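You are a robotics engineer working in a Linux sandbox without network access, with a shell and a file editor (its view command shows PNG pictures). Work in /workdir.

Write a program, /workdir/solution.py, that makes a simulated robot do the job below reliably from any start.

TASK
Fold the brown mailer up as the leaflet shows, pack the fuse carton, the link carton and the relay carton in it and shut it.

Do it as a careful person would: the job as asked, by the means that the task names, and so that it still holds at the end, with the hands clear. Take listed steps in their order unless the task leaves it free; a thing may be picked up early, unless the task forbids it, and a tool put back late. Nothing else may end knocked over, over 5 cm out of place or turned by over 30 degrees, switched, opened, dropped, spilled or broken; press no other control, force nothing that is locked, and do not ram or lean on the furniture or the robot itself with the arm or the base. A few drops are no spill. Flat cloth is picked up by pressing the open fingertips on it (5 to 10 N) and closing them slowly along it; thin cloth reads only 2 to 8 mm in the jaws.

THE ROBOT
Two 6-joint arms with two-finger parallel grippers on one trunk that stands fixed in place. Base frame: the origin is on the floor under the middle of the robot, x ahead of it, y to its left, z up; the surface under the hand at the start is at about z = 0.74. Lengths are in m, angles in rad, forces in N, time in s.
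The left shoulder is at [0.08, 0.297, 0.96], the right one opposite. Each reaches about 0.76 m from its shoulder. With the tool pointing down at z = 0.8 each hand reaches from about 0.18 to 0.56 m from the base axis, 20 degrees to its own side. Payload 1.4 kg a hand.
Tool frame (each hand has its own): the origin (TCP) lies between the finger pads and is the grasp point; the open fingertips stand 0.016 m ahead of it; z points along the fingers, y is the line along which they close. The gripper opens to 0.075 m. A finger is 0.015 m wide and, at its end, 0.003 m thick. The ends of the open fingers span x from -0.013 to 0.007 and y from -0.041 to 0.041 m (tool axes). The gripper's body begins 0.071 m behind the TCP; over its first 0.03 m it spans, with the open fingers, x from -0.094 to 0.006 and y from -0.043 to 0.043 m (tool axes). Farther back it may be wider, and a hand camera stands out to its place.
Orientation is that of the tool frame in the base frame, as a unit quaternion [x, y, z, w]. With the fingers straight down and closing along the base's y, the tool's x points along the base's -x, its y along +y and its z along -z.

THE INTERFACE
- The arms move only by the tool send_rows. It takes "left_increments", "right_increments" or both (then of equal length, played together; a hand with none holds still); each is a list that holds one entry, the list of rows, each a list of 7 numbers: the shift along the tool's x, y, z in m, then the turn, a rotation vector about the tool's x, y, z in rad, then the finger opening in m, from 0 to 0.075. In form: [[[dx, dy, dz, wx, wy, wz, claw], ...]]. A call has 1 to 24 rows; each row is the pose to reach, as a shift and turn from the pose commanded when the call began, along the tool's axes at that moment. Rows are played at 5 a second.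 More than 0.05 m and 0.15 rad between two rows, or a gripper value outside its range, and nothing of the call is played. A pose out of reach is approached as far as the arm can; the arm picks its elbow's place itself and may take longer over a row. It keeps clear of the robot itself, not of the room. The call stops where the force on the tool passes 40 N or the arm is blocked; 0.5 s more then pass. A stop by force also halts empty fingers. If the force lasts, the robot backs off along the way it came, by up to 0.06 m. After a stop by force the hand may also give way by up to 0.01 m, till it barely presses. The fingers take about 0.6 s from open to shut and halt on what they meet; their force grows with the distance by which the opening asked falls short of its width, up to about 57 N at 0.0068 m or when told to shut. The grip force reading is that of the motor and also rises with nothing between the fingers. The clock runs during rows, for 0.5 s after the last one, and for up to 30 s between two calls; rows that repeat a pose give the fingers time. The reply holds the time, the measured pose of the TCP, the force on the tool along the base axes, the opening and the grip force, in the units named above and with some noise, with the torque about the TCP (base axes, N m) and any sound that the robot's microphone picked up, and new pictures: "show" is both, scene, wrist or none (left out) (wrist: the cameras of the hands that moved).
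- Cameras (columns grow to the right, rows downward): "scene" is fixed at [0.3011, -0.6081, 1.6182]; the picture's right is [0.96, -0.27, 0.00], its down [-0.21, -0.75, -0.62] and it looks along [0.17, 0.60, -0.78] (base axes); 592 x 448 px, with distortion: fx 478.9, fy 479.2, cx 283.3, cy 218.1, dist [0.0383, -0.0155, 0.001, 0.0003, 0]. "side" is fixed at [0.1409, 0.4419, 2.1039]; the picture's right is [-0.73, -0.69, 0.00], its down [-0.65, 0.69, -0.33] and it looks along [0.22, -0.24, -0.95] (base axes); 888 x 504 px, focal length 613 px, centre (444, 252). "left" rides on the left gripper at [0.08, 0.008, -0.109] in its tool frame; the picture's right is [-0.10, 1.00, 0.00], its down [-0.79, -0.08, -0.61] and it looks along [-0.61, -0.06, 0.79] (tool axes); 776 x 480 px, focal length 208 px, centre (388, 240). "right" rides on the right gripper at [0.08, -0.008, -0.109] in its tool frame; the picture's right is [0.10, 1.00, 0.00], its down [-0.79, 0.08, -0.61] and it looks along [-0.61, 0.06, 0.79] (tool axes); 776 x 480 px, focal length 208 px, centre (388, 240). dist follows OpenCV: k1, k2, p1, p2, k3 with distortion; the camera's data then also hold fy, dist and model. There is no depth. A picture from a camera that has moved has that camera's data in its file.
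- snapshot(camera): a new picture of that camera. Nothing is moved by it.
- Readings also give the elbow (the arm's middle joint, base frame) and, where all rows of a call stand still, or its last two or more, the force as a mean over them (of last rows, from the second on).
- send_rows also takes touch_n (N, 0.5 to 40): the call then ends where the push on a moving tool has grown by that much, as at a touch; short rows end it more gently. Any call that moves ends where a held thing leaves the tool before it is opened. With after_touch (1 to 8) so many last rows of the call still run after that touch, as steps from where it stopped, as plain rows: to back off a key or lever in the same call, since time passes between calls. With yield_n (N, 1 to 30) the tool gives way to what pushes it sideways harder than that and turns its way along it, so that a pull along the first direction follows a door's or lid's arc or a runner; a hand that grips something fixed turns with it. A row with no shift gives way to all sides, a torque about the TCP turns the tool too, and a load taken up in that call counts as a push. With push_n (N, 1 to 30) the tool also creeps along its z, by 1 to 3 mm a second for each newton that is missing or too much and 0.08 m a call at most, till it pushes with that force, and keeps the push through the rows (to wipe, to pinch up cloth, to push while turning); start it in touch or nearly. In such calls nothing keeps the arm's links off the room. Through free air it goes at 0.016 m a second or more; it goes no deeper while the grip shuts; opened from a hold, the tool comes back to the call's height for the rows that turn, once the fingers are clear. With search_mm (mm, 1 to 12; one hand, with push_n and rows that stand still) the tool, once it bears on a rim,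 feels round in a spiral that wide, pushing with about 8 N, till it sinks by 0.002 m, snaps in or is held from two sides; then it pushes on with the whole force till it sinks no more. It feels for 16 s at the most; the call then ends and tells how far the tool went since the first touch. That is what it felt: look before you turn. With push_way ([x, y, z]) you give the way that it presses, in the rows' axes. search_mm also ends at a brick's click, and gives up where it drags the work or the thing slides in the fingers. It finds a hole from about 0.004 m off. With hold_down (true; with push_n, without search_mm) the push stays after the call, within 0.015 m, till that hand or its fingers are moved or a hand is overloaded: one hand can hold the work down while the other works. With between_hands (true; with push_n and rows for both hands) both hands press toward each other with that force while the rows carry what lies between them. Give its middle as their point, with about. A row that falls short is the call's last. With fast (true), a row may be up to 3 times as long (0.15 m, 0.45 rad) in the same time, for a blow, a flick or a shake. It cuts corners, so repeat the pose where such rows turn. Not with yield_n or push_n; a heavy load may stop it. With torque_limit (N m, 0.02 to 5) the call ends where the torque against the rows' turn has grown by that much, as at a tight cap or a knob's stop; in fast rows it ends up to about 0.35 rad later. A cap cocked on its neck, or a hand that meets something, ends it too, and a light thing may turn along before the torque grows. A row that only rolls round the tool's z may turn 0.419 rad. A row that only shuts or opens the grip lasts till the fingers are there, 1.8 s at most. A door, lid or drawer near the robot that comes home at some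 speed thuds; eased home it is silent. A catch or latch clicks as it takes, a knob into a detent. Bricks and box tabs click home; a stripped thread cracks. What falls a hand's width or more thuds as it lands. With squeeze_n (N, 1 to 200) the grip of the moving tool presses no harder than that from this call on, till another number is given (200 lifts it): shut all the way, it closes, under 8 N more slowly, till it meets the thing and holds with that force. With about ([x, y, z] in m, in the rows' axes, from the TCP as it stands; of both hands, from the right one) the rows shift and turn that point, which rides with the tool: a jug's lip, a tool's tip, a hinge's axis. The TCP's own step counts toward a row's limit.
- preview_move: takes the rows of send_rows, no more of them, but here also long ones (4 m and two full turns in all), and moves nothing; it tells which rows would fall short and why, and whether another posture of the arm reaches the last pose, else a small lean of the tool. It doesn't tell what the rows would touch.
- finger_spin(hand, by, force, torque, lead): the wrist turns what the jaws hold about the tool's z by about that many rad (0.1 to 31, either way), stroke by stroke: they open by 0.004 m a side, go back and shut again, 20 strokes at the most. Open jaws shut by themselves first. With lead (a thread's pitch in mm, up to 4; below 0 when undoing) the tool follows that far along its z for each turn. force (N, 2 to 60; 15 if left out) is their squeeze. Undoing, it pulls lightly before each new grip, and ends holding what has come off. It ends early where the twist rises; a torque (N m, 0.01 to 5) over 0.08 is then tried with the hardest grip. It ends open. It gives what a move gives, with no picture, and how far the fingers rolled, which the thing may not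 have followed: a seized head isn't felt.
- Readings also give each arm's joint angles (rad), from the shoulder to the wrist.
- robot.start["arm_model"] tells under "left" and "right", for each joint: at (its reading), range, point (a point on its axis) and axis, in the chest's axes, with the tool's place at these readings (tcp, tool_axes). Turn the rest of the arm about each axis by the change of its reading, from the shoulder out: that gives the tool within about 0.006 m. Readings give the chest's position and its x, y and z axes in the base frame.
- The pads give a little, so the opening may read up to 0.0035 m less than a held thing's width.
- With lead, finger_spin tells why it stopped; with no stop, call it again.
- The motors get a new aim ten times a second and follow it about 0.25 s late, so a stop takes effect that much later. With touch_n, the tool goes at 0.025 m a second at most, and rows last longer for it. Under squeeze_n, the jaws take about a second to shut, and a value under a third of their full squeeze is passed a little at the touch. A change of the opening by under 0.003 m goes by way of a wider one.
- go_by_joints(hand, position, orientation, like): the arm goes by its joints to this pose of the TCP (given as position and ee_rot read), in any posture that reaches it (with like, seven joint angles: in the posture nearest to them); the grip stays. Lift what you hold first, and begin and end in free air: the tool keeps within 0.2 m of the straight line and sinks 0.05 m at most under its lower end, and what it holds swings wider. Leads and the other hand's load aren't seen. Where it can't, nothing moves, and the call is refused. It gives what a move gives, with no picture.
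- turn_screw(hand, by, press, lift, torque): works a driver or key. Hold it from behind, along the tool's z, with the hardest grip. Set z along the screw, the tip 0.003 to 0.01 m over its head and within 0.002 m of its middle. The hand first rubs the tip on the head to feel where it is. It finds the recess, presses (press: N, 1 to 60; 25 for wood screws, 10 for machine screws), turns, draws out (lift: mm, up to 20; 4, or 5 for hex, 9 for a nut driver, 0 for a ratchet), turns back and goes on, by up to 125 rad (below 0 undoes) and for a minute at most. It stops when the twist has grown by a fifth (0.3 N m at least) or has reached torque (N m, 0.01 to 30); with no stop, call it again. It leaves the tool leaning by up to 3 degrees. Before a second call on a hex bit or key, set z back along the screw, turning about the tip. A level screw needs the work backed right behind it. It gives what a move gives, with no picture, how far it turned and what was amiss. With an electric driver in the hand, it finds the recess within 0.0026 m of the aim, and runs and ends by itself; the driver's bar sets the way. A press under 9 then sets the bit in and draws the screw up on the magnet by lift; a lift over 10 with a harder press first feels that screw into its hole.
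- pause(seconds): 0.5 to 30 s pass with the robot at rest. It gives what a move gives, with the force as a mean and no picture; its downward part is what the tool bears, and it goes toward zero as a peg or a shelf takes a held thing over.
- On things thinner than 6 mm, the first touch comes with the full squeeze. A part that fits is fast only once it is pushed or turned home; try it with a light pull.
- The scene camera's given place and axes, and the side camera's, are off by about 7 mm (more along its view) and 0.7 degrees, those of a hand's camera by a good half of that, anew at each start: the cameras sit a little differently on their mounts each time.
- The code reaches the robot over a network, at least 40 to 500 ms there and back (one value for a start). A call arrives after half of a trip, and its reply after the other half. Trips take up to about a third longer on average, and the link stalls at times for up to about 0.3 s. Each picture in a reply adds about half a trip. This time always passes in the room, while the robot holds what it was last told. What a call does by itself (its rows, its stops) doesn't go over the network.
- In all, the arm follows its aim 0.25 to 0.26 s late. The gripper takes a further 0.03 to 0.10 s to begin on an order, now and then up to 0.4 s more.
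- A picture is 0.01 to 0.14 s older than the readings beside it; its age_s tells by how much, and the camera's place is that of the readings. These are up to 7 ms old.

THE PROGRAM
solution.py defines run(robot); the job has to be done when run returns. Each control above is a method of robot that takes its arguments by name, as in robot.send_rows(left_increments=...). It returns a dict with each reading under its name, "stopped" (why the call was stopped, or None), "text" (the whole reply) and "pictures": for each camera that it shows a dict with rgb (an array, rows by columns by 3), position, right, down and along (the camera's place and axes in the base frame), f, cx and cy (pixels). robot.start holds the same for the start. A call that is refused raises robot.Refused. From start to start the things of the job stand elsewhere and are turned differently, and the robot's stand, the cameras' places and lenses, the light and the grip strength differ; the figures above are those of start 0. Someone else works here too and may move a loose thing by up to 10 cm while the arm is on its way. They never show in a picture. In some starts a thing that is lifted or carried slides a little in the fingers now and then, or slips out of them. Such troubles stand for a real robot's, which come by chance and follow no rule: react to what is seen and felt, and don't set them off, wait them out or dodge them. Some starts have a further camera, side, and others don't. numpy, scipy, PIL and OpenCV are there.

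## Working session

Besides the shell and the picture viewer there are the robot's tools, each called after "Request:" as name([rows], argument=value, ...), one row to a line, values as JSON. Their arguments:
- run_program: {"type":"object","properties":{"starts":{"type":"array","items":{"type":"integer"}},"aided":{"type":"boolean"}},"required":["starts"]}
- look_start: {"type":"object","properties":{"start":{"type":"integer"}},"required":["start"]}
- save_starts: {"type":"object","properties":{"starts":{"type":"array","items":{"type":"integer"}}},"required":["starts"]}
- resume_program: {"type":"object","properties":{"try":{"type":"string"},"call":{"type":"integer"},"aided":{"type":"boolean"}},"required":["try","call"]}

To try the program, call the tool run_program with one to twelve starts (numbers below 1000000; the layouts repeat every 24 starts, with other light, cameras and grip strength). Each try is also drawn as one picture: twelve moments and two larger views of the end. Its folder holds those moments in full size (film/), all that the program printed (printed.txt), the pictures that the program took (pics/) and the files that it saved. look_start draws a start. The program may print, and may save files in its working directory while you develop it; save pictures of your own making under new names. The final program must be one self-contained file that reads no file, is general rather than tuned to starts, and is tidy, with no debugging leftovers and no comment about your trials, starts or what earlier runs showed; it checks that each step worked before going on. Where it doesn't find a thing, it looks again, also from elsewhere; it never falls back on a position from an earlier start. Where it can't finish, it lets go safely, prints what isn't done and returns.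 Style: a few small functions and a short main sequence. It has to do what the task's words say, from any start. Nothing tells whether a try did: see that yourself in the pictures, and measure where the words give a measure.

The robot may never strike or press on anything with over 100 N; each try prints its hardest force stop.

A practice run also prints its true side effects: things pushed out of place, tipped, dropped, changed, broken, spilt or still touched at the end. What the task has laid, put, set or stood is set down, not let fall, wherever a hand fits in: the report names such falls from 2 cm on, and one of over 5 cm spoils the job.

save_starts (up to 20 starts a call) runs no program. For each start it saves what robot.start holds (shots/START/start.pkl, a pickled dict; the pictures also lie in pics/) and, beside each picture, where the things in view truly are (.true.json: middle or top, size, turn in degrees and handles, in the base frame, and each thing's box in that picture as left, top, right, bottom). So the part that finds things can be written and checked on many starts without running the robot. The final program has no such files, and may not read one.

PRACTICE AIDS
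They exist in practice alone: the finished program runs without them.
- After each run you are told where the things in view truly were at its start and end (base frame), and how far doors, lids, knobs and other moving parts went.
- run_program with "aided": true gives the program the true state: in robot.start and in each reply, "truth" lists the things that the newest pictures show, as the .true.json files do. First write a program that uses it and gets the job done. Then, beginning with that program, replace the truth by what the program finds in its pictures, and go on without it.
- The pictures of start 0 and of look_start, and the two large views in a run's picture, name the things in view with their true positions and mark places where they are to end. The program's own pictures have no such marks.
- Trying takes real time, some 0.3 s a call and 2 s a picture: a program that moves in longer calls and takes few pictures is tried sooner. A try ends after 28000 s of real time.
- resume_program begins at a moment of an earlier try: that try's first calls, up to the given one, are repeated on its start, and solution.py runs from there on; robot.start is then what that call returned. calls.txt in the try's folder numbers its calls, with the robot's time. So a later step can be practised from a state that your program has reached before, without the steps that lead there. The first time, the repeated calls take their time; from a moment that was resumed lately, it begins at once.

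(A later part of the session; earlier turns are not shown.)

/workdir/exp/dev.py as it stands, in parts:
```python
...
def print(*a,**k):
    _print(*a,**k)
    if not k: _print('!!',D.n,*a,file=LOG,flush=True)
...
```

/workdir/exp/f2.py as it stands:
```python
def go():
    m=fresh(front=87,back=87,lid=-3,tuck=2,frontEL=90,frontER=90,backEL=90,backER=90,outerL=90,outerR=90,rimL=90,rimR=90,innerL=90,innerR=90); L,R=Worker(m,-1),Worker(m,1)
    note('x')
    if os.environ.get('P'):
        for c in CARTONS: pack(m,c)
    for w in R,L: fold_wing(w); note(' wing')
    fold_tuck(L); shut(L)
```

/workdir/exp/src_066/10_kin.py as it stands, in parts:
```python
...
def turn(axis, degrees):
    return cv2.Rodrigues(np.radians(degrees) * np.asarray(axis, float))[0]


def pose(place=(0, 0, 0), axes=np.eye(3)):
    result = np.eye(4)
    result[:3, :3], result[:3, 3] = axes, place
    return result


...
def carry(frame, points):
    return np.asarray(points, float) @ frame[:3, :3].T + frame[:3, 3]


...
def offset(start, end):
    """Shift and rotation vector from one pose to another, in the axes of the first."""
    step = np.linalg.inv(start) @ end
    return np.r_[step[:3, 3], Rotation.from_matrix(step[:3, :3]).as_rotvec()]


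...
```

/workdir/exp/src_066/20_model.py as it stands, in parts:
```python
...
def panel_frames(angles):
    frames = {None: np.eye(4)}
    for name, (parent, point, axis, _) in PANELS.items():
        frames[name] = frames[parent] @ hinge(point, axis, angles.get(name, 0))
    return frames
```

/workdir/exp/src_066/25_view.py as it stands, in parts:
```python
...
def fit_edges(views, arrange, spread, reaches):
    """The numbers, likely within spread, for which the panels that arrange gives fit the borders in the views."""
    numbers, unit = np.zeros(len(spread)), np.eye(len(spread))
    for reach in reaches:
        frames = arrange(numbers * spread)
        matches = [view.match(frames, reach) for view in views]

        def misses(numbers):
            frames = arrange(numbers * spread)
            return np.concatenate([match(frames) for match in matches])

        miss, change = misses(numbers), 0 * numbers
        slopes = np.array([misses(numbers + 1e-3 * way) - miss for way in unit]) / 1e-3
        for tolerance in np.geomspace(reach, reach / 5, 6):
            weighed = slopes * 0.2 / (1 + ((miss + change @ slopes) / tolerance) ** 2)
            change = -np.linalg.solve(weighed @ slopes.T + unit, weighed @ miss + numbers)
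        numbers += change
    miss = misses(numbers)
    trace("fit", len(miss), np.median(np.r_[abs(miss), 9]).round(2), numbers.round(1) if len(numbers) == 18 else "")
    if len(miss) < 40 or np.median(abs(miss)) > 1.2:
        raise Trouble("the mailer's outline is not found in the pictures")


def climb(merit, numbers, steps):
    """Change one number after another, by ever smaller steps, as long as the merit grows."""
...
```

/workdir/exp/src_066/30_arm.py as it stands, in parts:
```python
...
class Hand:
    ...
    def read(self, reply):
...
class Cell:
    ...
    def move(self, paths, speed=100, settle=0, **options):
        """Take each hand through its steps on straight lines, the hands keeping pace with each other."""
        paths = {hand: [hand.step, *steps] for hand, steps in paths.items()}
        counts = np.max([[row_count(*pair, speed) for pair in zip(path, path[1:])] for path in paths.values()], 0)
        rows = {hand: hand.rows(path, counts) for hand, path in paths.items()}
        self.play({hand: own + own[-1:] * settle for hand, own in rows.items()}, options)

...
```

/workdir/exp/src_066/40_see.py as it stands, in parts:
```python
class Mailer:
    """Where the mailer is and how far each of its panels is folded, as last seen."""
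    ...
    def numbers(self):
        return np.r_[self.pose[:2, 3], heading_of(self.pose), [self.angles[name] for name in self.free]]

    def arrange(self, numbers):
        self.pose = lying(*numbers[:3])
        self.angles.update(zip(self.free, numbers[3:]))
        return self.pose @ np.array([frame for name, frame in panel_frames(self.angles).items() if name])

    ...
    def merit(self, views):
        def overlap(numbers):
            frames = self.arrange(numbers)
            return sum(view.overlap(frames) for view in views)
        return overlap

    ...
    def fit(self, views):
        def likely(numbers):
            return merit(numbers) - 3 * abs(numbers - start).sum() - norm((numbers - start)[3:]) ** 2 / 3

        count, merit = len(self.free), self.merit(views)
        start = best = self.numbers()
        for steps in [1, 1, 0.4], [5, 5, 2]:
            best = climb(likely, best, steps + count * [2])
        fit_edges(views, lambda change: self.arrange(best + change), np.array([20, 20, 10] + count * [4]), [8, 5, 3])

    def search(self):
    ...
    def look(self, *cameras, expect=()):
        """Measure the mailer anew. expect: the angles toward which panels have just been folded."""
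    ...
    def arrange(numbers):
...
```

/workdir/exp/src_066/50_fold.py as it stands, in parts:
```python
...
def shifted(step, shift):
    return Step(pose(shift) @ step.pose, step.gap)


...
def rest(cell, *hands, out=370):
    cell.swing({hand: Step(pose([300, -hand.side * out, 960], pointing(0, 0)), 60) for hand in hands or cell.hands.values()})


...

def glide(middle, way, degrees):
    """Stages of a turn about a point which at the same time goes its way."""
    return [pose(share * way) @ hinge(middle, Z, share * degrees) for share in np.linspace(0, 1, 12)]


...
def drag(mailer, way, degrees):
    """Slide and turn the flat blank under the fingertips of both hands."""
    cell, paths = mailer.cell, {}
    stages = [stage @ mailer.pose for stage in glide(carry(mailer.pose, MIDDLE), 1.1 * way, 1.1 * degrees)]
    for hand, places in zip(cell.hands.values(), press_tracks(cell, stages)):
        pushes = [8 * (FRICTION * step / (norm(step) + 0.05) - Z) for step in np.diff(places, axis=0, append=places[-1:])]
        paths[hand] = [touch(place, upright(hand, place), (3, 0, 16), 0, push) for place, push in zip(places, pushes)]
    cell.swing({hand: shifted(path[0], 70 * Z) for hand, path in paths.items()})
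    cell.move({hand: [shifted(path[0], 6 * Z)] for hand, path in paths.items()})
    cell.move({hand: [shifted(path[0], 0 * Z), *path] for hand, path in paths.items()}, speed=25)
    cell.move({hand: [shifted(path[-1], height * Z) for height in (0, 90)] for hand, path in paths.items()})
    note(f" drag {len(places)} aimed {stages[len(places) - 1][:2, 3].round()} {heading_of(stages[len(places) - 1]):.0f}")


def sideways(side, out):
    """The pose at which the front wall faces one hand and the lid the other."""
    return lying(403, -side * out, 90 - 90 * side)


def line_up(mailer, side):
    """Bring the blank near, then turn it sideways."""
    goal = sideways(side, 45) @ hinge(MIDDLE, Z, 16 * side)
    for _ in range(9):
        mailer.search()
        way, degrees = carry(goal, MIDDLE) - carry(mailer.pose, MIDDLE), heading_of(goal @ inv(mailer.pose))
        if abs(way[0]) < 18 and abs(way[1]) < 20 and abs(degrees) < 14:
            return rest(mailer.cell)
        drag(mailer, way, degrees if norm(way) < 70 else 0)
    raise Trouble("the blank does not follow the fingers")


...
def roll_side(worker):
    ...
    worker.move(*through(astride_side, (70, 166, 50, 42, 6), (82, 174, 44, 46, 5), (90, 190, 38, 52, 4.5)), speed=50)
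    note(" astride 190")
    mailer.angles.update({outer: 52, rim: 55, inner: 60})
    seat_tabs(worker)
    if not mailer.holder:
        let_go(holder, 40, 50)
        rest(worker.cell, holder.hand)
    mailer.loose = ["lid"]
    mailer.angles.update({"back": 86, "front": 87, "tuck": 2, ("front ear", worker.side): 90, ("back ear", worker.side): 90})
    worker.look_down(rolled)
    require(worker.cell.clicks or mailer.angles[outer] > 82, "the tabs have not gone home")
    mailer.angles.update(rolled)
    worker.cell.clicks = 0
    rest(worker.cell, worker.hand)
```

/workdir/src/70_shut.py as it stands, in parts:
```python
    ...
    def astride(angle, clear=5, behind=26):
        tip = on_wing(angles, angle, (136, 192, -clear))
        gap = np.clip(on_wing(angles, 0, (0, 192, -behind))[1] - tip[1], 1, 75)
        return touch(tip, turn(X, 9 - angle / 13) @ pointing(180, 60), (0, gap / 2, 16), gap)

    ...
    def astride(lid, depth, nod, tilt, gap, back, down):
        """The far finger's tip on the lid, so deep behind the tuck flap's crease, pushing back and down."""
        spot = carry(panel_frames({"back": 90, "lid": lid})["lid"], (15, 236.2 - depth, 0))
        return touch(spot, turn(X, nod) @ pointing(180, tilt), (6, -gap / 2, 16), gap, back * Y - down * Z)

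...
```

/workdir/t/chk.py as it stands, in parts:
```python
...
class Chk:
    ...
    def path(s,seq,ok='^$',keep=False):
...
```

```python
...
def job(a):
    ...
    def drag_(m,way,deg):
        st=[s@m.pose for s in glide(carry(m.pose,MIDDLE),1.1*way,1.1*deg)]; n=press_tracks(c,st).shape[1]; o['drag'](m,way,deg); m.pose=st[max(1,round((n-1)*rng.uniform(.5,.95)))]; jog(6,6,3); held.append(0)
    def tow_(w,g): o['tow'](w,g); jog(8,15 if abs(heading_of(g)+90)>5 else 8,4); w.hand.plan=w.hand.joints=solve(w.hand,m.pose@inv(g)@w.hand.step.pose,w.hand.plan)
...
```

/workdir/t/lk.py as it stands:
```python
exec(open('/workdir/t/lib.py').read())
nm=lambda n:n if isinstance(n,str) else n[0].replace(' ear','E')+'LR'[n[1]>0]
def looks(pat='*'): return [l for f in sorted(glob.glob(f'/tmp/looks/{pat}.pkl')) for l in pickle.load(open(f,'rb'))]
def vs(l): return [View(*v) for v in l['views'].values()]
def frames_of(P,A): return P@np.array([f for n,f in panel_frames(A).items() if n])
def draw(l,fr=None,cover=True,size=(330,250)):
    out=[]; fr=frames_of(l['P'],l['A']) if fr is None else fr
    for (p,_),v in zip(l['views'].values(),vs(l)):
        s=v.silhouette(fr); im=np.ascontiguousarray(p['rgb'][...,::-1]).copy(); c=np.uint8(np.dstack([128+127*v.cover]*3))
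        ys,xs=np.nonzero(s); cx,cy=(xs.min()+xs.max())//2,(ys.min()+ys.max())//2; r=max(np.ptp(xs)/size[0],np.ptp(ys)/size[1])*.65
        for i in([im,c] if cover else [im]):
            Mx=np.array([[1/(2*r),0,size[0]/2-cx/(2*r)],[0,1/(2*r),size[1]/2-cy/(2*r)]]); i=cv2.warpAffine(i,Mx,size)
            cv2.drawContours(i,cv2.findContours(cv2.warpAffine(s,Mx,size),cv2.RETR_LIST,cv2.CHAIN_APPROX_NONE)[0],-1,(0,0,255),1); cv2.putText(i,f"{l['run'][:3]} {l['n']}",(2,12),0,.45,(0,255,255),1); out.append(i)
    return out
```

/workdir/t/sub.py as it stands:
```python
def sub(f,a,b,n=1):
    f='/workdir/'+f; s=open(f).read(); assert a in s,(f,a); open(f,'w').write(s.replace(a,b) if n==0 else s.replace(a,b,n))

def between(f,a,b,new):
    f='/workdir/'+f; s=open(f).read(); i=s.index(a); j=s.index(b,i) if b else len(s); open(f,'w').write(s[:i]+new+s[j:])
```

View /workdir/v/a.jpg

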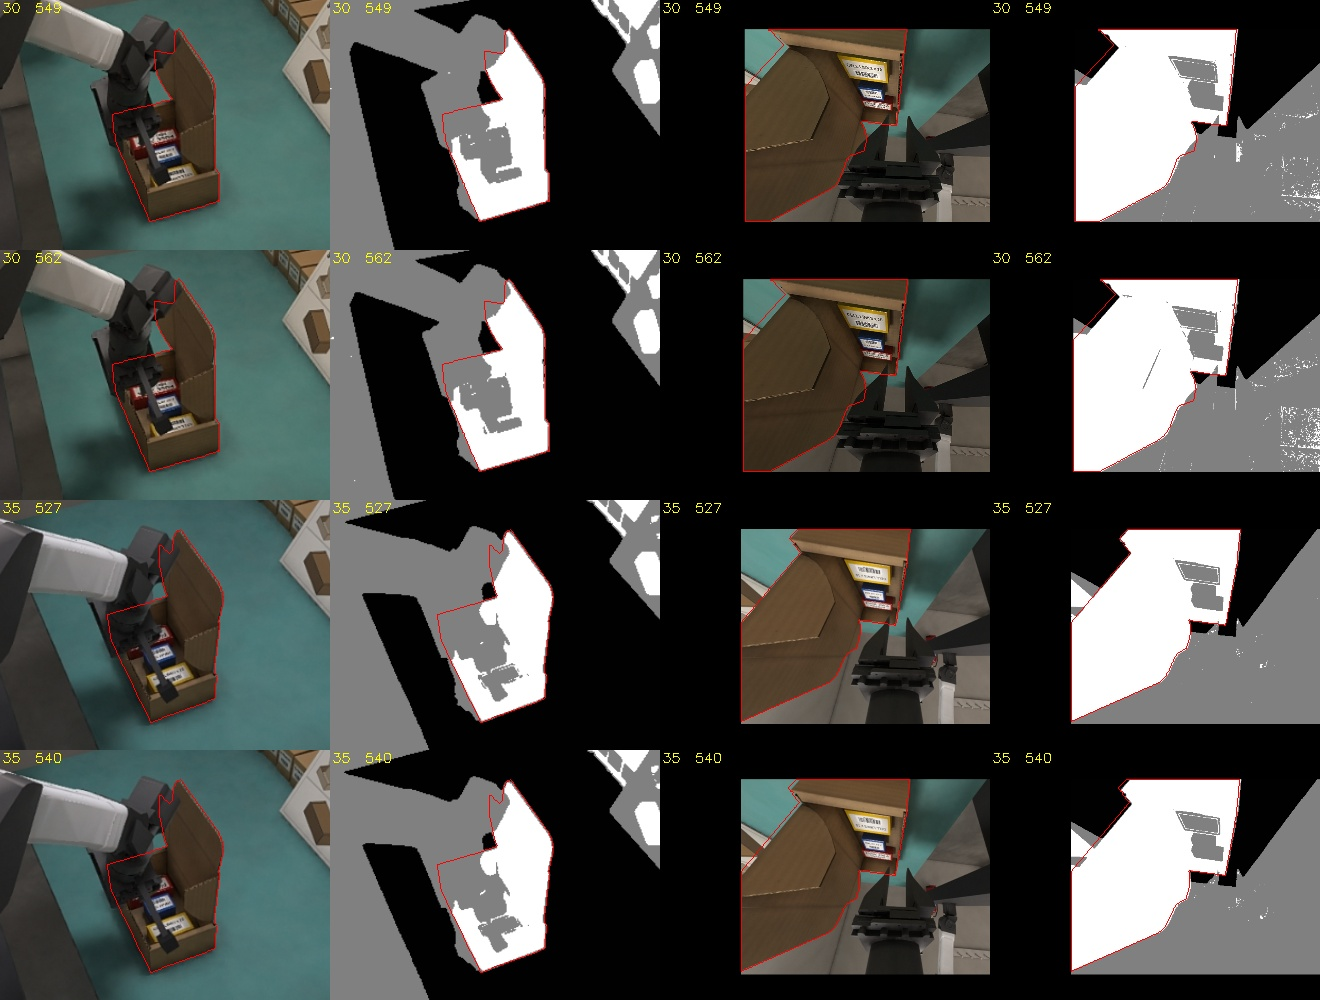

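```bash
cd /workdir && cat t/lib.py; cat > t/lo.py <<'E'
exec(open('/workdir/t/lk.py').read())
from multiprocessing import Pool
import copy
TR=[]
def trace(*a): TR.append(a)
def job(a):
    pat,loose=a; out=[]; carry_={}; first=True
    for l in looks(pat):
        if not l['stage'].startswith(('pack','fold_wing','fold_tuck','shut')): continue
        m=Mailer(None); vars(m).update(copy.deepcopy(l['before'])); m.loose=list(loose); V=vs(l)
        m.cell=type('C',(),{'views':lambda *a:V})()
        if l['stage'].startswith('shut') and first: first=False; carry_={k:v for k,v in carry_.items() if k=='back'}
        m.angles.update(carry_)
        ex={n:(97 if n[0]=='wing' else 90) for n in l['after']['free'] if n!='lid' or 'tuck' in l['after']['free']}
        try: m.look(expect=ex)
        except Trouble: pass
        carry_={k:m.angles[k] for k in loose}
        e=offset(l['P'],m.pose); F,G=panel_frames(m.angles),panel_frames(l['A'])
        d=lambda n,p:norm(carry(m.pose@F[n],p)-carry(l['P']@G[n],p))
        out.append((pat[9:],l['n'],l['stage'][:9],TR[-1][2],norm(e[:2]),abs(np.degrees(e[5])),max(d('lid',(s*92,192,0)) for s in(1,-1)),d('tuck',(-56,273,0)),m.angles['back']-l['A']['back'],m.angles['lid']-l['A']['lid'],m.angles['tuck']-l['A']['tuck']))
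    return out
if __name__=='__main__':
    pats=[os.path.basename(f)[:-4] for f in glob.glob('/tmp/looks/066*')]
    for loose in ['lid'],['back','lid'],['back','lid','tuck'],['front','back','lid','tuck']:
        R=sum(Pool(2).map(job,[(p,loose) for p in pats]),[]); A=np.array([r[3:] for r in R])
        print(loose,len(R)); print(' rms',np.sqrt((A**2).mean(0)).round(2),' 95%',np.percentile(abs(A),95,axis=0).round(1),' max',abs(A).max(0).round(1))
        for r in sorted(R,key=lambda r:-r[4])[:3]: print('   ',r[:3],np.round(r[3:],1))
E
time python3 t/lo.py
```

```text
import sys,pickle,time,os; sys.path.insert(0,'/workdir/t')
from u import *
for _f in sorted(glob.glob('/workdir/src/*.py')): exec(compile(open(_f).read(),_f,'exec'))
np.set_printoptions(precision=1,suppress=True,linewidth=200)
TR=[]
def trace(*a): TR.append(a)
def note(*a): pass
def startof(s): return pickle.load(open(f'/workdir/shots/{s}/start.pkl','rb'))
class Rb:
    def __init__(s,n): s.start=startof(n)
wrap=lambda a,p=360:(a+p/2)%p-p/2
['lid'] 177
 rms [0.6 2.2 0.7 4.  3.6 2.7 3.3 5. ]  95% [1.1 4.4 1.2 7.5 6.6 5.2 6.4 8.5]  max [ 1.5  7.1  1.9 11.9  8.1  5.2  8.  11.8]
    ('33', 548, 'fold_wing') [ 0.6  7.1  0.1  6.3  6.5 -1.6  0.9  3.2]
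    ('30', 549, 'fold_wing') [ 1.3  6.5  0.4  8.6  6.1 -5.2  5.8  6.5]
    ('30', 575, 'fold_wing') [ 1.3  6.3  0.4  8.4  6.  -5.2  5.7  6.5]
['back', 'lid'] 177
 rms [0.5 2.  0.6 2.9 3.1 1.7 2.9 5. ]  95% [0.8 3.6 1.1 4.8 5.7 3.5 6.  8.5]  max [ 1.1  7.1  1.9  6.6  8.1  5.7  7.2 11.8]
    ('33', 548, 'fold_wing') [ 0.5  7.1  0.4  6.5  6.4  0.7 -2.2  3.2]
    ('33', 587, 'fold_wing') [ 0.6  6.   0.5  6.6  6.2  0.1 -2.8  8.7]
    ('33', 622, 'shut -1') [ 0.5  5.1  0.   4.9  5.8  0.9 -2.2  6.2]
['back', 'lid', 'tuck'] 177
 rms [0.5 2.  0.6 2.8 2.8 1.7 2.7 2.2]  95% [0.8 3.7 1.1 4.6 5.1 3.1 4.8 4.8]  max [ 1.1  7.2  2.1  7.   8.1  8.  12.6  7.9]
    ('33', 548, 'fold_wing') [ 0.5  7.2  0.4  6.8  6.4  0.4 -1.2  0.7]
    ('33', 587, 'fold_wing') [ 0.5  6.1  0.6  6.7  6.5 -0.9  1.1 -0.7]
    ('33', 622, 'shut -1') [ 0.4  5.1  0.   4.9  4.8  0.5 -1.4 -0.1]
['front', 'back', 'lid', 'tuck'] 177
 rms [0.5 1.9 0.6 2.8 2.7 1.5 2.4 2.4]  95% [0.6 3.4 1.  4.7 4.9 3.  4.5 4.7]  max [ 0.6  7.2  1.8  7.   6.6  6.   8.5 11.3]
    ('33', 548, 'fold_wing') [ 0.5  7.2  0.4  7.   6.6  0.2 -0.6 -0.2]
    ('33', 587, 'fold_wing') [ 0.5  6.1  0.6  6.7  6.5 -0.8  0.9  0.1]
    ('33', 622, 'shut -1') [ 0.4  5.1  0.   4.9  4.8  0.4 -1.2  0.2]
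real	0m57.353s
user	1m39.558s
sys	0m2.289s
```

```bash
cd /workdir && python3 - <<'E'
exec(open('t/sub.py').read())
sub('t/lo.py',"pat,loose=a;","pat,loose,amp=a; rng=np.random.default_rng(int(pat[9:]));")
sub('t/lo.py',"if not l['stage'].startswith(('pack','fold_wing','fold_tuck','shut')): continue","if l['before']['loose']!=['lid']: continue")
sub('t/lo.py',"        m.angles.update(carry_)\n","        m.angles.update(carry_); u=rng.uniform(0,7); m.pose=m.pose@pose(amp*np.r_[np.cos(u),np.sin(u),0],turn(Z,rng.uniform(-1,1)*amp/5))\n")
sub('t/lo.py',"(97 if n[0]=='wing' else 90)","(97 if n[0]=='wing' else 84 if len(l['after']['free'])==2 else 90)")
sub('t/lo.py',"m.angles['tuck']-l['A']['tuck']))","m.angles['tuck']-l['A']['tuck'],m.angles['front']-l['A']['front']))")
sub('t/lo.py',"for loose in ['lid'],['back','lid'],['back','lid','tuck'],['front','back','lid','tuck']:","for amp,loose in product((0,60),(['lid'],['front','back','lid','tuck'])):")
sub('t/lo.py',"(p,loose) for","(p,loose,amp) for")
sub('t/lo.py',"print(loose,len(R));","print(amp,loose,len(R),(A[:,1]>9).sum());")
E
time python3 t/lo.py
```

```text
0 ['lid'] 232 0
 rms [0.6 2.2 0.7 3.7 3.3 2.4 3.  4.5 3.2]  95% [0.9 4.1 1.2 6.8 6.1 5.2 6.1 8.2 4.2]  max [ 1.5  7.1  1.9 11.9  8.1  5.2  8.  11.8  4.2]
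    ('33', 548, 'fold_wing') [ 0.6  7.1  0.1  6.3  6.5 -1.6  0.9  3.2 -2.9]
    ('30', 549, 'fold_wing') [ 1.3  6.5  0.4  8.6  6.1 -5.2  5.8  6.5 -4.2]
    ('30', 575, 'fold_wing') [ 1.3  6.3  0.4  8.4  6.  -5.2  5.7  6.5 -4.2]
0 ['front', 'back', 'lid', 'tuck'] 232 0
 rms [0.4 1.9 0.6 2.7 2.6 1.4 2.3 2.2 2.9]  95% [0.6 3.4 1.  4.5 4.8 3.  4.2 4.6 7.6]  max [ 0.6  7.2  1.5  7.   6.6  6.   8.5 11.2 13.9]
    ('33', 548, 'fold_wing') [ 0.5  7.2  0.4  7.   6.6  0.2 -0.5 -0.3 -5.3]
    ('33', 587, 'fold_wing') [ 0.5  6.1  0.6  6.8  6.5 -0.8  0.9  0.1 -3.6]
    ('33', 622, 'shut -1') [ 0.4  5.1  0.   4.9  4.8  0.4 -1.2  0.2 -1. ]
60 ['lid'] 232 1
 rms [0.6 2.7 1.3 4.4 5.4 2.4 4.  4.5 3.2]  95% [1.  4.  1.2 7.6 6.4 5.2 6.2 8.2 4.2]  max [ 1.6 25.9 17.3 30.8 57.5  5.2 32.2 11.8  4.2]
    ('30', 549, 'fold_wing') [ 1.5 25.9 17.3 30.8 29.8 -5.2 32.2  6.5 -4.2]
    ('33', 548, 'fold_wing') [ 0.6  7.1  0.1  6.4  6.6 -1.6  0.9  3.2 -2.9]
    ('30', 575, 'fold_wing') [ 1.4  6.3  0.4  8.4  5.9 -5.2  5.8  6.5 -4.2]
60 ['front', 'back', 'lid', 'tuck'] 232 21
 rms [ 0.5  9.2  1.9  7.9  9.   6.6  6.8  8.2 12.4]  95% [ 0.7 22.4  1.2 10.9  7.8 16.4 14.8 20.7 31.1]  max [ 1.3 50.5 22.1 56.9 78.3 36.3 31.2 32.1 75.3]
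    ('30', 407, 'pack fuse') [  0.7  50.5   0.5  15.3   6.1  22.9 -13.1  -4.7 -75.3]
    ('35', 566, 'fold_wing') [  0.7  44.6   0.3  11.4  12.8  36.3 -31.2 -13.  -48.2]
    ('31', 488, 'fold_wing') [  0.4  41.3   0.3   8.    5.8  12.3   4.9 -22.8 -43.8]
real	1m43.765s
user	3m2.061s
sys	0m1.791s
```

```bash
cd /workdir && python3 - <<'E'
exec(open('t/sub.py').read())
sub('src/40_see.py','''        count, merit = len(self.free), self.merit(views)
        start = best = self.numbers()
        for steps in [1, 1, 0.4], [5, 5, 2]:
            best = climb(likely, best, steps + count * [2])
        fit_edges(views, lambda change: self.arrange(best + change), np.array([20, 20, 10] + count * [4]), [8, 5, 3])
''','''        start, merit = self.numbers(), self.merit(views)
        for steps in [1, 1, 0.4], [5, 5, 2]:
            self.arrange(climb(likely, self.numbers(), steps + len(self.free) * [2]))
        self.free += [name for name in ("back", "tuck") if self.angles[name] and name not in self.free]
        best = self.numbers()
        fit_edges(views, lambda change: self.arrange(best + change), np.array([20, 20, 10] + len(self.free) * [4]), [8, 5, 3])
''')
sub('src/25_view.py','np.median(abs(miss)) > 1.2','np.median(abs(miss)) > 1.8')
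sub('src/50_fold.py','{"back": 86, "front": 87, "tuck": 2,','{"back": 87, "front": 90, "tuck": -1,')
sub('t/lo.py',"m.loose=list(loose); V","m.angles['front']=90; V")
sub('t/lo.py',"for k in loose}","for k in ('back','lid','tuck')}")
sub('t/lo.py',"(['lid'],['front','back','lid','tuck'])","(['lid'],)")
E
time python3 t/lo.py
```

```text
0 ['lid'] 232 0
 rms [0.5 2.2 0.6 2.7 2.9 1.9 2.7 2.  2.1]  95% [0.6 4.4 1.1 4.6 4.7 4.7 5.4 4.3 6.5]  max [ 1.9  7.9  1.5  8.6 14.4  7.7 12.2  5.8  6.5]
    ('32', 357, 'roll_side') [ 0.5  7.9  0.8  1.9  1.6 -5.5  4.5  2.5  6.5]
    ('30', 346, 'roll_side') [ 0.6  7.5  1.1  2.8  0.8 -5.4  4.9  0.6  6.3]
    ('33', 548, 'fold_wing') [ 0.5  7.2  0.4  6.9  6.6  0.3 -0.8  0.2  0.1]
60 ['lid'] 232 2
 rms [0.5 3.6 1.5 4.3 5.3 2.  4.3 2.  2.1]  95% [0.6 5.1 1.1 4.8 5.4 4.8 5.7 4.4 6.5]  max [ 1.9 31.3 21.4 46.4 52.1  7.9 33.6  5.6  6.5]
    ('30', 549, 'fold_wing') [ 0.6 31.3  2.  13.4 52.1 -1.4 33.6  1.4 -1.2]
    ('30', 362, 'roll_side') [ 0.9 28.3 21.4 46.4 12.9 -4.3 22.8  0.2 -0.5]
    ('32', 357, 'roll_side') [ 0.5  7.9  0.8  2.1  1.7 -5.7  4.9  1.8  6.5]
real	0m41.545s
user	1m13.434s
sys	0m0.920s
```

```bash
cd /workdir && python3 - <<'E'
exec(open('t/sub.py').read())
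sub('src/40_see.py','''for name in ("back", "tuck") if self''','''for name in ("front", "back", "tuck") if self''')
sub('src/50_fold.py','{"back": 87, "front": 90, "tuck": -1,','{"back": 87, "front": 87, "tuck": -1,')
sub('t/lo.py',"m.angles['front']=90; V","V")
sub('t/lo.py',"for k in ('back','lid','tuck')}","for k in ('front','back','lid','tuck')}")
sub('t/lo.py',"for r in sorted(R,key=lambda r:-r[4])[:3]:","for r in [max(R,key=lambda r:abs(r[i])) for i in(3,4,6,7,11)]:")
E
time python3 t/lo.py
```

```text
0 ['lid'] 232 0
 rms [0.4 1.9 0.6 2.6 2.7 1.6 2.5 1.9 2.2]  95% [0.6 3.4 1.1 4.5 4.7 3.2 4.6 4.1 3.6]  max [ 0.6  7.2  1.5  6.9  7.9  8.7 13.4  5.6  8.7]
    ('29', 574, 'fold_wing') [ 0.6  0.9  1.1  2.3  2.6 -4.7  8.1 -4.7  2.1]
    ('33', 548, 'fold_wing') [ 0.5  7.2  0.4  6.9  6.5  0.3 -0.8  0.2 -3.3]
    ('33', 548, 'fold_wing') [ 0.5  7.2  0.4  6.9  6.5  0.3 -0.8  0.2 -3.3]
    ('34', 638, 'shut -1') [ 0.4  0.7  0.7  3.8  7.9 -0.3 -2.7 -3.  -1.5]
    ('29', 551, 'fold_wing') [ 0.5  1.   0.4  3.8  0.9 -7.5 11.  -1.2 -8.7]
60 ['lid'] 232 1
 rms [0.4 2.3 1.2 3.9 4.8 1.8 3.6 2.  2.5]  95% [0.6 3.6 1.1 4.8 5.7 3.6 5.4 4.2 5. ]  max [ 1.2 20.1 15.9 37.7 38.2  8.5 24.9  5.6 11.8]
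    ('30', 362, 'roll_side') [ 1.2 20.1 15.9 37.7 14.8 -2.4 12.4  2.5 -4.3]
    ('30', 362, 'roll_side') [ 1.2 20.1 15.9 37.7 14.8 -2.4 12.4  2.5 -4.3]
    ('30', 362, 'roll_side') [ 1.2 20.1 15.9 37.7 14.8 -2.4 12.4  2.5 -4.3]
    ('31', 556, 'fold_wing') [ 0.4  2.   0.3 13.3 38.2 -8.1 24.9  2.5 -0.6]
    ('33', 394, 'roll_side') [  0.4   1.2   0.5   2.    1.9  -0.    0.4   0.7 -11.8]
real	0m41.558s
user	1m13.764s
sys	0m0.967s
```

```bash
cd /workdir && python3 - <<'E'
exec(open('t/sub.py').read())
sub('src/25_view.py','np.median(abs(miss)) > 1.8','np.median(abs(miss)) > 1.5')
sub('src/50_fold.py','''        if abs(way[0]) < 18 and abs(way[1]) < 20 and abs(degrees) < 14:
            return rest(mailer.cell)
        drag(mailer, way, degrees if norm(way) < 70 else 0)
''','''        if -20 < way[0] < 40 and abs(way[1]) < 22 and abs(degrees) < 15:
            return rest(mailer.cell)
        degrees *= norm(way) < 70
        drag(mailer, way * (1.05 + 10 / (norm(way) + 5)) + abs(degrees) / 5 * X, 1.15 * degrees)
''')
sub('src/50_fold.py','''"""Bring the blank near, then turn it sideways."""''','''"""Bring the blank near, then turn it sideways. It lags behind the fingers, most of all when pushed away."""''')
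sub('src/50_fold.py','1.1 * way, 1.1 * degrees)','way, degrees)')
sub('t/ghost.py','1.1*way,1.1*deg','way,deg')
E
time NZ=1.2 python3 t/ghost.py 4
```

```text
56 jobs
JUMP fold_wing:35 13 -21.5 1 l [439.  -7. -95.]
beam park:78>pick:55 2 19.0 9 r [ 479.   99. -147.]
beam park:78>pick:56 4 16.2 9 r [ 479.   99. -147.]
beam park:78>pick:58 4 16.2 9 r [ 479.   99. -147.]
beam park:78>pick:59 2 22.4 9 r [ 479.   99. -147.]
drags line_up 56 -6.0 
limit fold_wing:32 10 0.0 1 l [440.  -6. -95.] J4
limit line_up:167>rest:84 3 3.2 0 r [425.  28. 154.] J4
limit line_up:169>drag:151 4 1.9 6 l [426. -35.  34.] J4
limit park:78>pick:52 2 0.6 0 r [ 455. -161.  -51.] J6
limit park:78>pick:55 2 0.6 0 r [ 455. -161.  -51.] J6
limit park:78>pick:56 2 0.6 0 r [ 455. -161.  -51.] J6
limit park:78>pick:58 2 0.6 0 r [ 455. -161.  -51.] J6
limit park:78>pick:59 2 0.6 0 r [ 455. -161.  -51.] J6
limit raise_back:282 2 0.0 6 l [409.  47.   1.] J4
limit raise_back:283 2 0.0 6 l [409.  47.   1.] J4
limit raise_front:254>take_edge:217>span:199 16 0.7 1 l [403.  39. 179.] J4
limit roll_side:436>let_go:239 1 3.7 22 r [422. -13. -85.] J4
table roll_side:424>raise_side:373 56 13.5 3 l [422.   9. -96.]
real	2m2.468s
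user	3m58.665s
sys	0m0.150s
```

```bash
cd /workdir && sed -n '28,42p' src/70_shut.py | cat -n | sed 's/^ *\([0-9]*\)/\1+27/'; diff exp/src_066/70_shut.py src/70_shut.py; cat t/mg.py
```

```text
1+27	        gap = np.clip(on_wing(angles, 0, (0, 192, -behind))[1] - tip[1], 1, 75)
2+27	        return touch(tip, turn(X, 9 - angle / 13) @ pointing(180, 60), (0, gap / 2, 16), gap)
3+27	
4+27	    hold_front(worker.other)
5+27	    worker.approach(shifted(astride(0, 30), [70, -25, 50]))
6+27	    if angles[wing] < 25:
7+27	        break_wing(worker)
8+27	    worker.move(shifted(astride(0, 30), 40 * X), astride(0, 30))
9+27	    work_crease(worker, [astride(angle) for angle in arc(0, 160)] + [astride(164, 0, 0)], 10, speed=50)
10+27	    worker.move(*[astride(angle) for angle in arc(160, 75)], speed=50)
11+27	    worker.shift([50, -65, 20])
12+27	    worker.look_down({wing: 97})
13+27	    require(angles[wing] > 75, "the wing has sprung back")
14+27	
15+27	
16c16
<     worker.move(*[pinched(angle) for angle in arc(0, 45)], speed=60)
---
>     worker.move(*[pinched(angle) for angle in arc(0, 84)], speed=60)
18c18
<     worker.move(pinched(30), pinched(15), speed=60)
---
>     worker.move(*[pinched(angle) for angle in arc(84, 38)], speed=60)
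33c33
<     if angles[wing] < 12:
---
>     if angles[wing] < 25:
exec(open('/workdir/t/lib.py').read())
cells=[]
for r in [f'061_start{i}' for i in range(12)]+[f'065_start{i}' for i in range(12,22)]:
    S=pickle.load(open(f'/workdir/runs/{r}/states.pkl','rb')); c=Cell(type('R',(),{'start':S['start']})); s=S[60]
    for h in c.hands.values(): vars(h).update(s['h'][h.name])
    cells.append(c)
def margin(h,P):
    lim=h.chain.limits.copy(); h.chain.limits=lim+[-1,1]; q=h.chain.inverse(inv(h.base)@P,h.chain.guess(P),h.bend); h.chain.limits=lim
    return (-99,0) if q is None else (np.degrees(min(lim[3,1]-q[3],q[3]-lim[3,0])),q[2])
def ok(h,P): return h.chain.inverse(inv(h.base)@P,h.chain.guess(P),h.bend) is not None
```

```bash
cd /workdir && python3 - <<'E'
exec(open('t/sub.py').read())
sub('src/70_shut.py','worker.move(shifted(astride(0, 30), 40 * X), astride(0, 30))','worker.move(shifted(astride(0, 30), 40 * X), astride(0, 30), speed=50)')
E
KS=.7 MU=.6 N=6 ./f.sh exp/f2.py 22 425 0 -90 | cut -c1-150; cp -r src exp/src_069; ./b.sh exp/dev.py; df -h . | tail -1
```

```text
dry run ok
73 145s squared l e[-6 -12 -2] F[-4 5 3] g-4.3 (413, 8, -82, 0) 
       Rf/rimR:15N Lf/lid:8N Lf/back:8N Rf/outerR:0 Rf/innerR:2 Lf/front:2 Rf/front_earR:3 Lf/tuck:6 Rf/wingR:7 Rf/lid:7
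78 156s shut l e[0 0 0] F[0 0 0] g60.0 (412, 8, -81, 0) rimR=90
       Rf/rimR:15N Lf/back:6N Rf/outerR:1 Lf/lid:1 Rf/innerR:2 Rf/front_earR:4 Rf/wingR:7 Rf/lid:7
END 78 156s real 22s (412, 8, -81, 0) {'fuse carton': (530, 385, 740, 0, 0), 'link carton': (530, -385, 740, 0, 0), 'relay carton': (470, 462, 740, 0,
!! 78 dry run ok
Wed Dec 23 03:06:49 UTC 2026
/dev/vda        252G   16G   66G  20% /
```

Request:
run_program(starts=[36,37,38,39,40,41,42,43,44,45,46,47], aided=true)

```text
start 36: the program ran to its end; ended at 1150 s after 592 calls; force stops 0; side effects: none; picture: runs/069_start36/film.png
truly, at the start (base frame, m): brown mailer middle [0.436, 0.108, 0.741], turned -101.0 degrees; fuse carton middle [0.345, 0.354, 0.754], turned 87.0 degrees; brown mailer inside top [0.44, 0.107, 0.743], turned -101.0 degrees; link carton middle [0.379, -0.37, 0.752], turned 142.0 degrees; relay carton middle [0.463, 0.406, 0.755], turned 71.0 degrees; brown mailer right front ear middle [0.325, 0.001, 0.741], turned to -0.0 degrees (shut 90.0, open 0.0); brown mailer left front ear middle [0.372, 0.249, 0.741], turned to -0.0 degrees (shut 90.0, open 0.0); brown mailer right outer wall middle [0.411, -0.024, 0.741], turned to -0.0 degrees (shut 90.0, open 0.0); brown mailer right wall top middle [0.405, -0.059, 0.741], turned to 0.0 degrees (shut 90.0, open 0.0); brown mailer right inner wall middle [0.398, -0.092, 0.741], turned to 0.0 degrees (shut 90.0, open 0.0); brown mailer front wall middle [0.347, 0.125, 0.741], turned to 0.0 degrees (shut 90.0, open 0.0); brown mailer left outer wall middle [0.461, 0.241, 0.741], turned to -0.0 degrees (shut 90.0, open 0.0); brown mailer left wall top middle [0.467, 0.275, 0.741], turned to 0.0 degrees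 (shut 90.0, open 0.0); brown mailer left inner wall middle [0.474, 0.309, 0.741], turned to 0.0 degrees (shut 90.0, open 0.0); brown mailer right back ear middle [0.5, -0.032, 0.741], turned to 0.0 degrees (shut 90.0, open 0.0); brown mailer left back ear middle [0.547, 0.216, 0.741], turned to 0.0 degrees (shut 90.0, open 0.0)
truly, at the end (base frame, m): brown mailer middle [0.415, 0.004, 0.741], turned -85.0 degrees; fuse carton middle [0.411, 0.054, 0.757], turned 4.0 degrees; link carton middle [0.42, -0.042, 0.755], turned -175.0 degrees; brown mailer left wall top middle [0.406, 0.104, 0.805], turned to 88.7 degrees (shut 90.0, open 0.0); brown mailer right wall top middle [0.423, -0.095, 0.805], turned to 80.9 degrees (shut 90.0, open 0.0); brown mailer left front ear middle [0.373, 0.101, 0.772], turned to 89.5 degrees (shut 90.0, open 0.0); brown mailer left outer wall middle [0.406, 0.108, 0.773], turned to 89.6 degrees (shut 90.0, open 0.0); brown mailer right front ear middle [0.391, -0.098, 0.772], turned to 89.6 degrees (shut 90.0, open 0.0); brown mailer left inner wall middle [0.406, 0.1, 0.774], turned to 90.7 degrees (shut 90.0, open 0.0); brown mailer left lid wing middle [0.408, 0.092, 0.779], turned to 99.2 degrees (shut 90.0, open 0.0); brown mailer right outer wall middle [0.424, -0.099, 0.773], turned to 89.6 degrees (shut 90.0, open 0.0); brown mailer left back ear middle [0.438, 0.107, 0.772], turned to 89.5 degrees (shut 90.0, open 0.0); brown mailer right inner wall middle [0.423, -0.092, 0.775], turned to 98.3 degrees (shut 90.0, open 0.0); brown mailer right lid wing middle [0.424, -0.085, 0.779], turned to 96.3 degrees (shut 90.0, open 0.0); brown mailer lid middle [0.416, 0.004, 0.803], turned to 91.6 degrees (shut 90.0, open 0.0);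 brown mailer front wall middle [0.356, -0.001, 0.773], turned to 90.0 degrees (shut 90.0, open 0.0)
truly, parts that move: brown mailer right front ear turns from 90 (shut) to 0 (open) degrees: -0 at the start, -4.7 to 154.2 on the way, 89.6 at the end; brown mailer left front ear turns from 90 (shut) to 0 (open) degrees: -0 at the start, -4.7 to 153.4 on the way, 89.5 at the end; brown mailer right outer wall turns from 90 (shut) to 0 (open) degrees: -0 at the start, -0.1 to 90.5 on the way, 89.6 at the end; brown mailer right wall top turns from 90 (shut) to 0 (open) degrees: 0 at the start, -0.1 to 90.4 on the way, 80.9 at the end; brown mailer right inner wall turns from 90 (shut) to 0 (open) degrees: 0 at the start, -0.1 to 109.8 on the way, 98.3 at the end; brown mailer front wall turns from 90 (shut) to 0 (open) degrees: 0 at the start, 0 to 138 on the way, 90 at the end; brown mailer left outer wall turns from 90 (shut) to 0 (open) degrees: -0 at the start, -0 to 90.4 on the way, 89.6 at the end; brown mailer left wall top turns from 90 (shut) to 0 (open) degrees: 0 at the start, 0 to 98.9 on the way, 88.7 at the end
The mailer is folded, packed and shut.

start 37: the program ran to its end; ended at 1425 s after 597 calls; force stops 0; side effects: none; picture: runs/069_start37/film.png
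truly, at the start (base frame, m): brown mailer middle [0.398, 0.113, 0.741], turned -85.0 degrees; fuse carton middle [0.595, 0.364, 0.754], turned -16.0 degrees; brown mailer inside top [0.402, 0.114, 0.743], turned -85.0 degrees; link carton middle [0.633, -0.24, 0.752], turned 17.0 degrees; relay carton middle [0.402, 0.469, 0.755], turned 174.0 degrees; brown mailer left outer wall middle [0.387, 0.248, 0.741], turned to -0.0 degrees (shut 90.0, open 0.0); brown mailer left wall top middle [0.384, 0.282, 0.741], turned to 0.0 degrees (shut 90.0, open 0.0); brown mailer right front ear middle [0.321, -0.02, 0.741], turned to -0.0 degrees (shut 90.0, open 0.0); brown mailer left front ear middle [0.298, 0.231, 0.741], turned to -0.0 degrees (shut 90.0, open 0.0); brown mailer left inner wall middle [0.381, 0.317, 0.741], turned to 0.0 degrees (shut 90.0, open 0.0); brown mailer left back ear middle [0.476, 0.247, 0.741], turned to 0.0 degrees (shut 90.0, open 0.0); brown mailer front wall middle [0.308, 0.105, 0.741], turned to 0.0 degrees (shut 90.0, open 0.0); brown mailer right outer wall middle [0.41, -0.021, 0.741], turned to -0.0 degrees (shut 90.0, open 0.0); brown mailer right wall top middle [0.413, -0.056, 0.741], turned to 0.0 degrees (shut 90.0, open 0.0); brown mailer right inner wall middle [0.416, -0.09, 0.741], turned to 0.0 degrees (shut 90.0, open 0.0); brown mailer back wall middle [0.489, 0.121, 0.741], turned to -0.0 degrees (shut 90.0, open 0.0)
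truly, at the end (base frame, m): brown mailer middle [0.423, 0.001, 0.741], turned -84.0 degrees; fuse carton middle [0.422, 0.053, 0.757], turned 5.0 degrees; brown mailer inside top [0.427, 0.001, 0.743], turned -84.0 degrees; link carton middle [0.429, -0.047, 0.755], turned 7.0 degrees; brown mailer left wall top middle [0.412, 0.101, 0.805], turned to 80.2 degrees (shut 90.0, open 0.0); brown mailer left front ear middle [0.378, 0.097, 0.772], turned to 89.5 degrees (shut 90.0, open 0.0); brown mailer left outer wall middle [0.411, 0.104, 0.773], turned to 89.6 degrees (shut 90.0, open 0.0); brown mailer left inner wall middle [0.412, 0.097, 0.775], turned to 99.1 degrees (shut 90.0, open 0.0); brown mailer right wall top middle [0.434, -0.099, 0.805], turned to 90.0 degrees (shut 90.0, open 0.0); brown mailer left lid wing middle [0.413, 0.089, 0.779], turned to 98.0 degrees (shut 90.0, open 0.0); brown mailer left back ear middle [0.443, 0.104, 0.771], turned to 89.5 degrees (shut 90.0, open 0.0); brown mailer right outer wall middle [0.434, -0.102, 0.773], turned to 89.6 degrees (shut 90.0, open 0.0); brown mailer right inner wall middle [0.434, -0.095, 0.774], turned to 89.4 degrees (shut 90.0, open 0.0); brown mailer right lid wing middle [0.434, -0.091, 0.779], turned to 89.1 degrees (shut 90.0, open 0.0); brown mailer right back ear middle [0.466, -0.095, 0.771], turned to 89.5 degrees (shut 90.0, open 0.0); brown mailer lid middle [0.423, 0.001, 0.802], turned to 90.9 degrees (shut 90.0, open 0.0)
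truly, parts that move: brown mailer left outer wall turns from 90 (shut) to 0 (open) degrees: -0 at the start, -0.2 to 90.4 on the way, 89.6 at the end; brown mailer left wall top turns from 90 (shut) to 0 (open) degrees: 0 at the start, -0.1 to 91.1 on the way, 80.2 at the end; brown mailer right front ear turns from 90 (shut) to 0 (open) degrees: -0 at the start, -4.9 to 154.5 on the way, 89.5 at the end; brown mailer left front ear turns from 90 (shut) to 0 (open) degrees: -0 at the start, -4.9 to 153.2 on the way, 89.5 at the end; brown mailer left inner wall turns from 90 (shut) to 0 (open) degrees: 0 at the start, -0.1 to 109.1 on the way, 99.1 at the end; brown mailer left back ear turns from 90 (shut) to 0 (open) degrees: 0 at the start, -2.9 to 145 on the way, 89.5 at the end; brown mailer front wall turns from 90 (shut) to 0 (open) degrees: 0 at the start, 0 to 138.1 on the way, 88.7 at the end; brown mailer right outer wall turns from 90 (shut) to 0 (open) degrees: -0 at the start, -0 to 90.4 on the way, 89.6 at the end
The mailer is folded, packed and shut.

start 38: the program ran to its end; ended at 1383 s after 646 calls; force stops 0; side effects: none; picture: runs/069_start38/film.png
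truly, at the start (base frame, m): brown mailer middle [0.501, 0.076, 0.741], turned -140.0 degrees; fuse carton middle [0.525, 0.351, 0.754], turned 120.0 degrees; brown mailer inside top [0.504, 0.073, 0.743], turned -140.0 degrees; link carton middle [0.509, -0.279, 0.752], turned 6.0 degrees; relay carton middle [0.385, 0.35, 0.755], turned 154.0 degrees; brown mailer front wall middle [0.444, 0.145, 0.741], turned to 0.0 degrees (shut 90.0, open 0.0); brown mailer right inner wall middle [0.344, -0.054, 0.741], turned to 0.0 degrees (shut 90.0, open 0.0); brown mailer right wall top middle [0.371, -0.033, 0.741], turned to -0.0 degrees (shut 90.0, open 0.0); brown mailer right front ear middle [0.347, 0.064, 0.741], turned to -0.0 degrees (shut 90.0, open 0.0); brown mailer left front ear middle [0.542, 0.225, 0.741], turned to -0.0 degrees (shut 90.0, open 0.0); brown mailer right outer wall middle [0.398, -0.01, 0.741], turned to -0.0 degrees (shut 90.0, open 0.0); brown mailer right back ear middle [0.461, -0.073, 0.741], turned to 0.0 degrees (shut 90.0, open 0.0); brown mailer left outer wall middle [0.605, 0.162, 0.741], turned to -0.0 degrees (shut 90.0, open 0.0); brown mailer left wall top middle [0.632, 0.184, 0.741], turned to 0.0 degrees (shut 90.0, open 0.0); brown mailer left inner wall middle [0.659, 0.206, 0.741], turned to 0.0 degrees (shut 90.0, open 0.0); brown mailer back wall middle [0.559, 0.006, 0.741], turned to -0.0 degrees (shut 90.0, open 0.0)
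truly, at the end (base frame, m): brown mailer middle [0.414, 0.011, 0.741], turned -90.0 degrees; fuse carton middle [0.417, 0.06, 0.757], turned 179.0 degrees; brown mailer inside top [0.418, 0.011, 0.743], turned -90.0 degrees; link carton middle [0.415, -0.039, 0.755], turned 1.0 degrees; relay carton middle [0.419, 0.012, 0.758], turned 180.0 degrees; brown mailer left wall top middle [0.415, 0.111, 0.804], turned to 94.1 degrees (shut 90.0, open 0.0); brown mailer left front ear middle [0.382, 0.112, 0.772], turned to 89.5 degrees (shut 90.0, open 0.0); brown mailer right wall top middle [0.413, -0.089, 0.805], turned to 85.1 degrees (shut 90.0, open 0.0); brown mailer left outer wall middle [0.415, 0.115, 0.773], turned to 89.6 degrees (shut 90.0, open 0.0); brown mailer right front ear middle [0.38, -0.089, 0.772], turned to 89.6 degrees (shut 90.0, open 0.0); brown mailer left inner wall middle [0.415, 0.108, 0.773], turned to 85.3 degrees (shut 90.0, open 0.0); brown mailer left lid wing middle [0.415, 0.1, 0.779], turned to 98.4 degrees (shut 90.0, open 0.0); brown mailer right outer wall middle [0.413, -0.092, 0.773], turned to 89.6 degrees (shut 90.0, open 0.0); brown mailer right inner wall middle [0.413, -0.085, 0.774], turned to 94.2 degrees (shut 90.0, open 0.0); brown mailer left back ear middle [0.447, 0.111, 0.771], turned to 89.5 degrees (shut 90.0, open 0.0); brown mailer right lid wing middle [0.414, -0.077, 0.779], turned to 98.8 degrees (shut 90.0, open 0.0)
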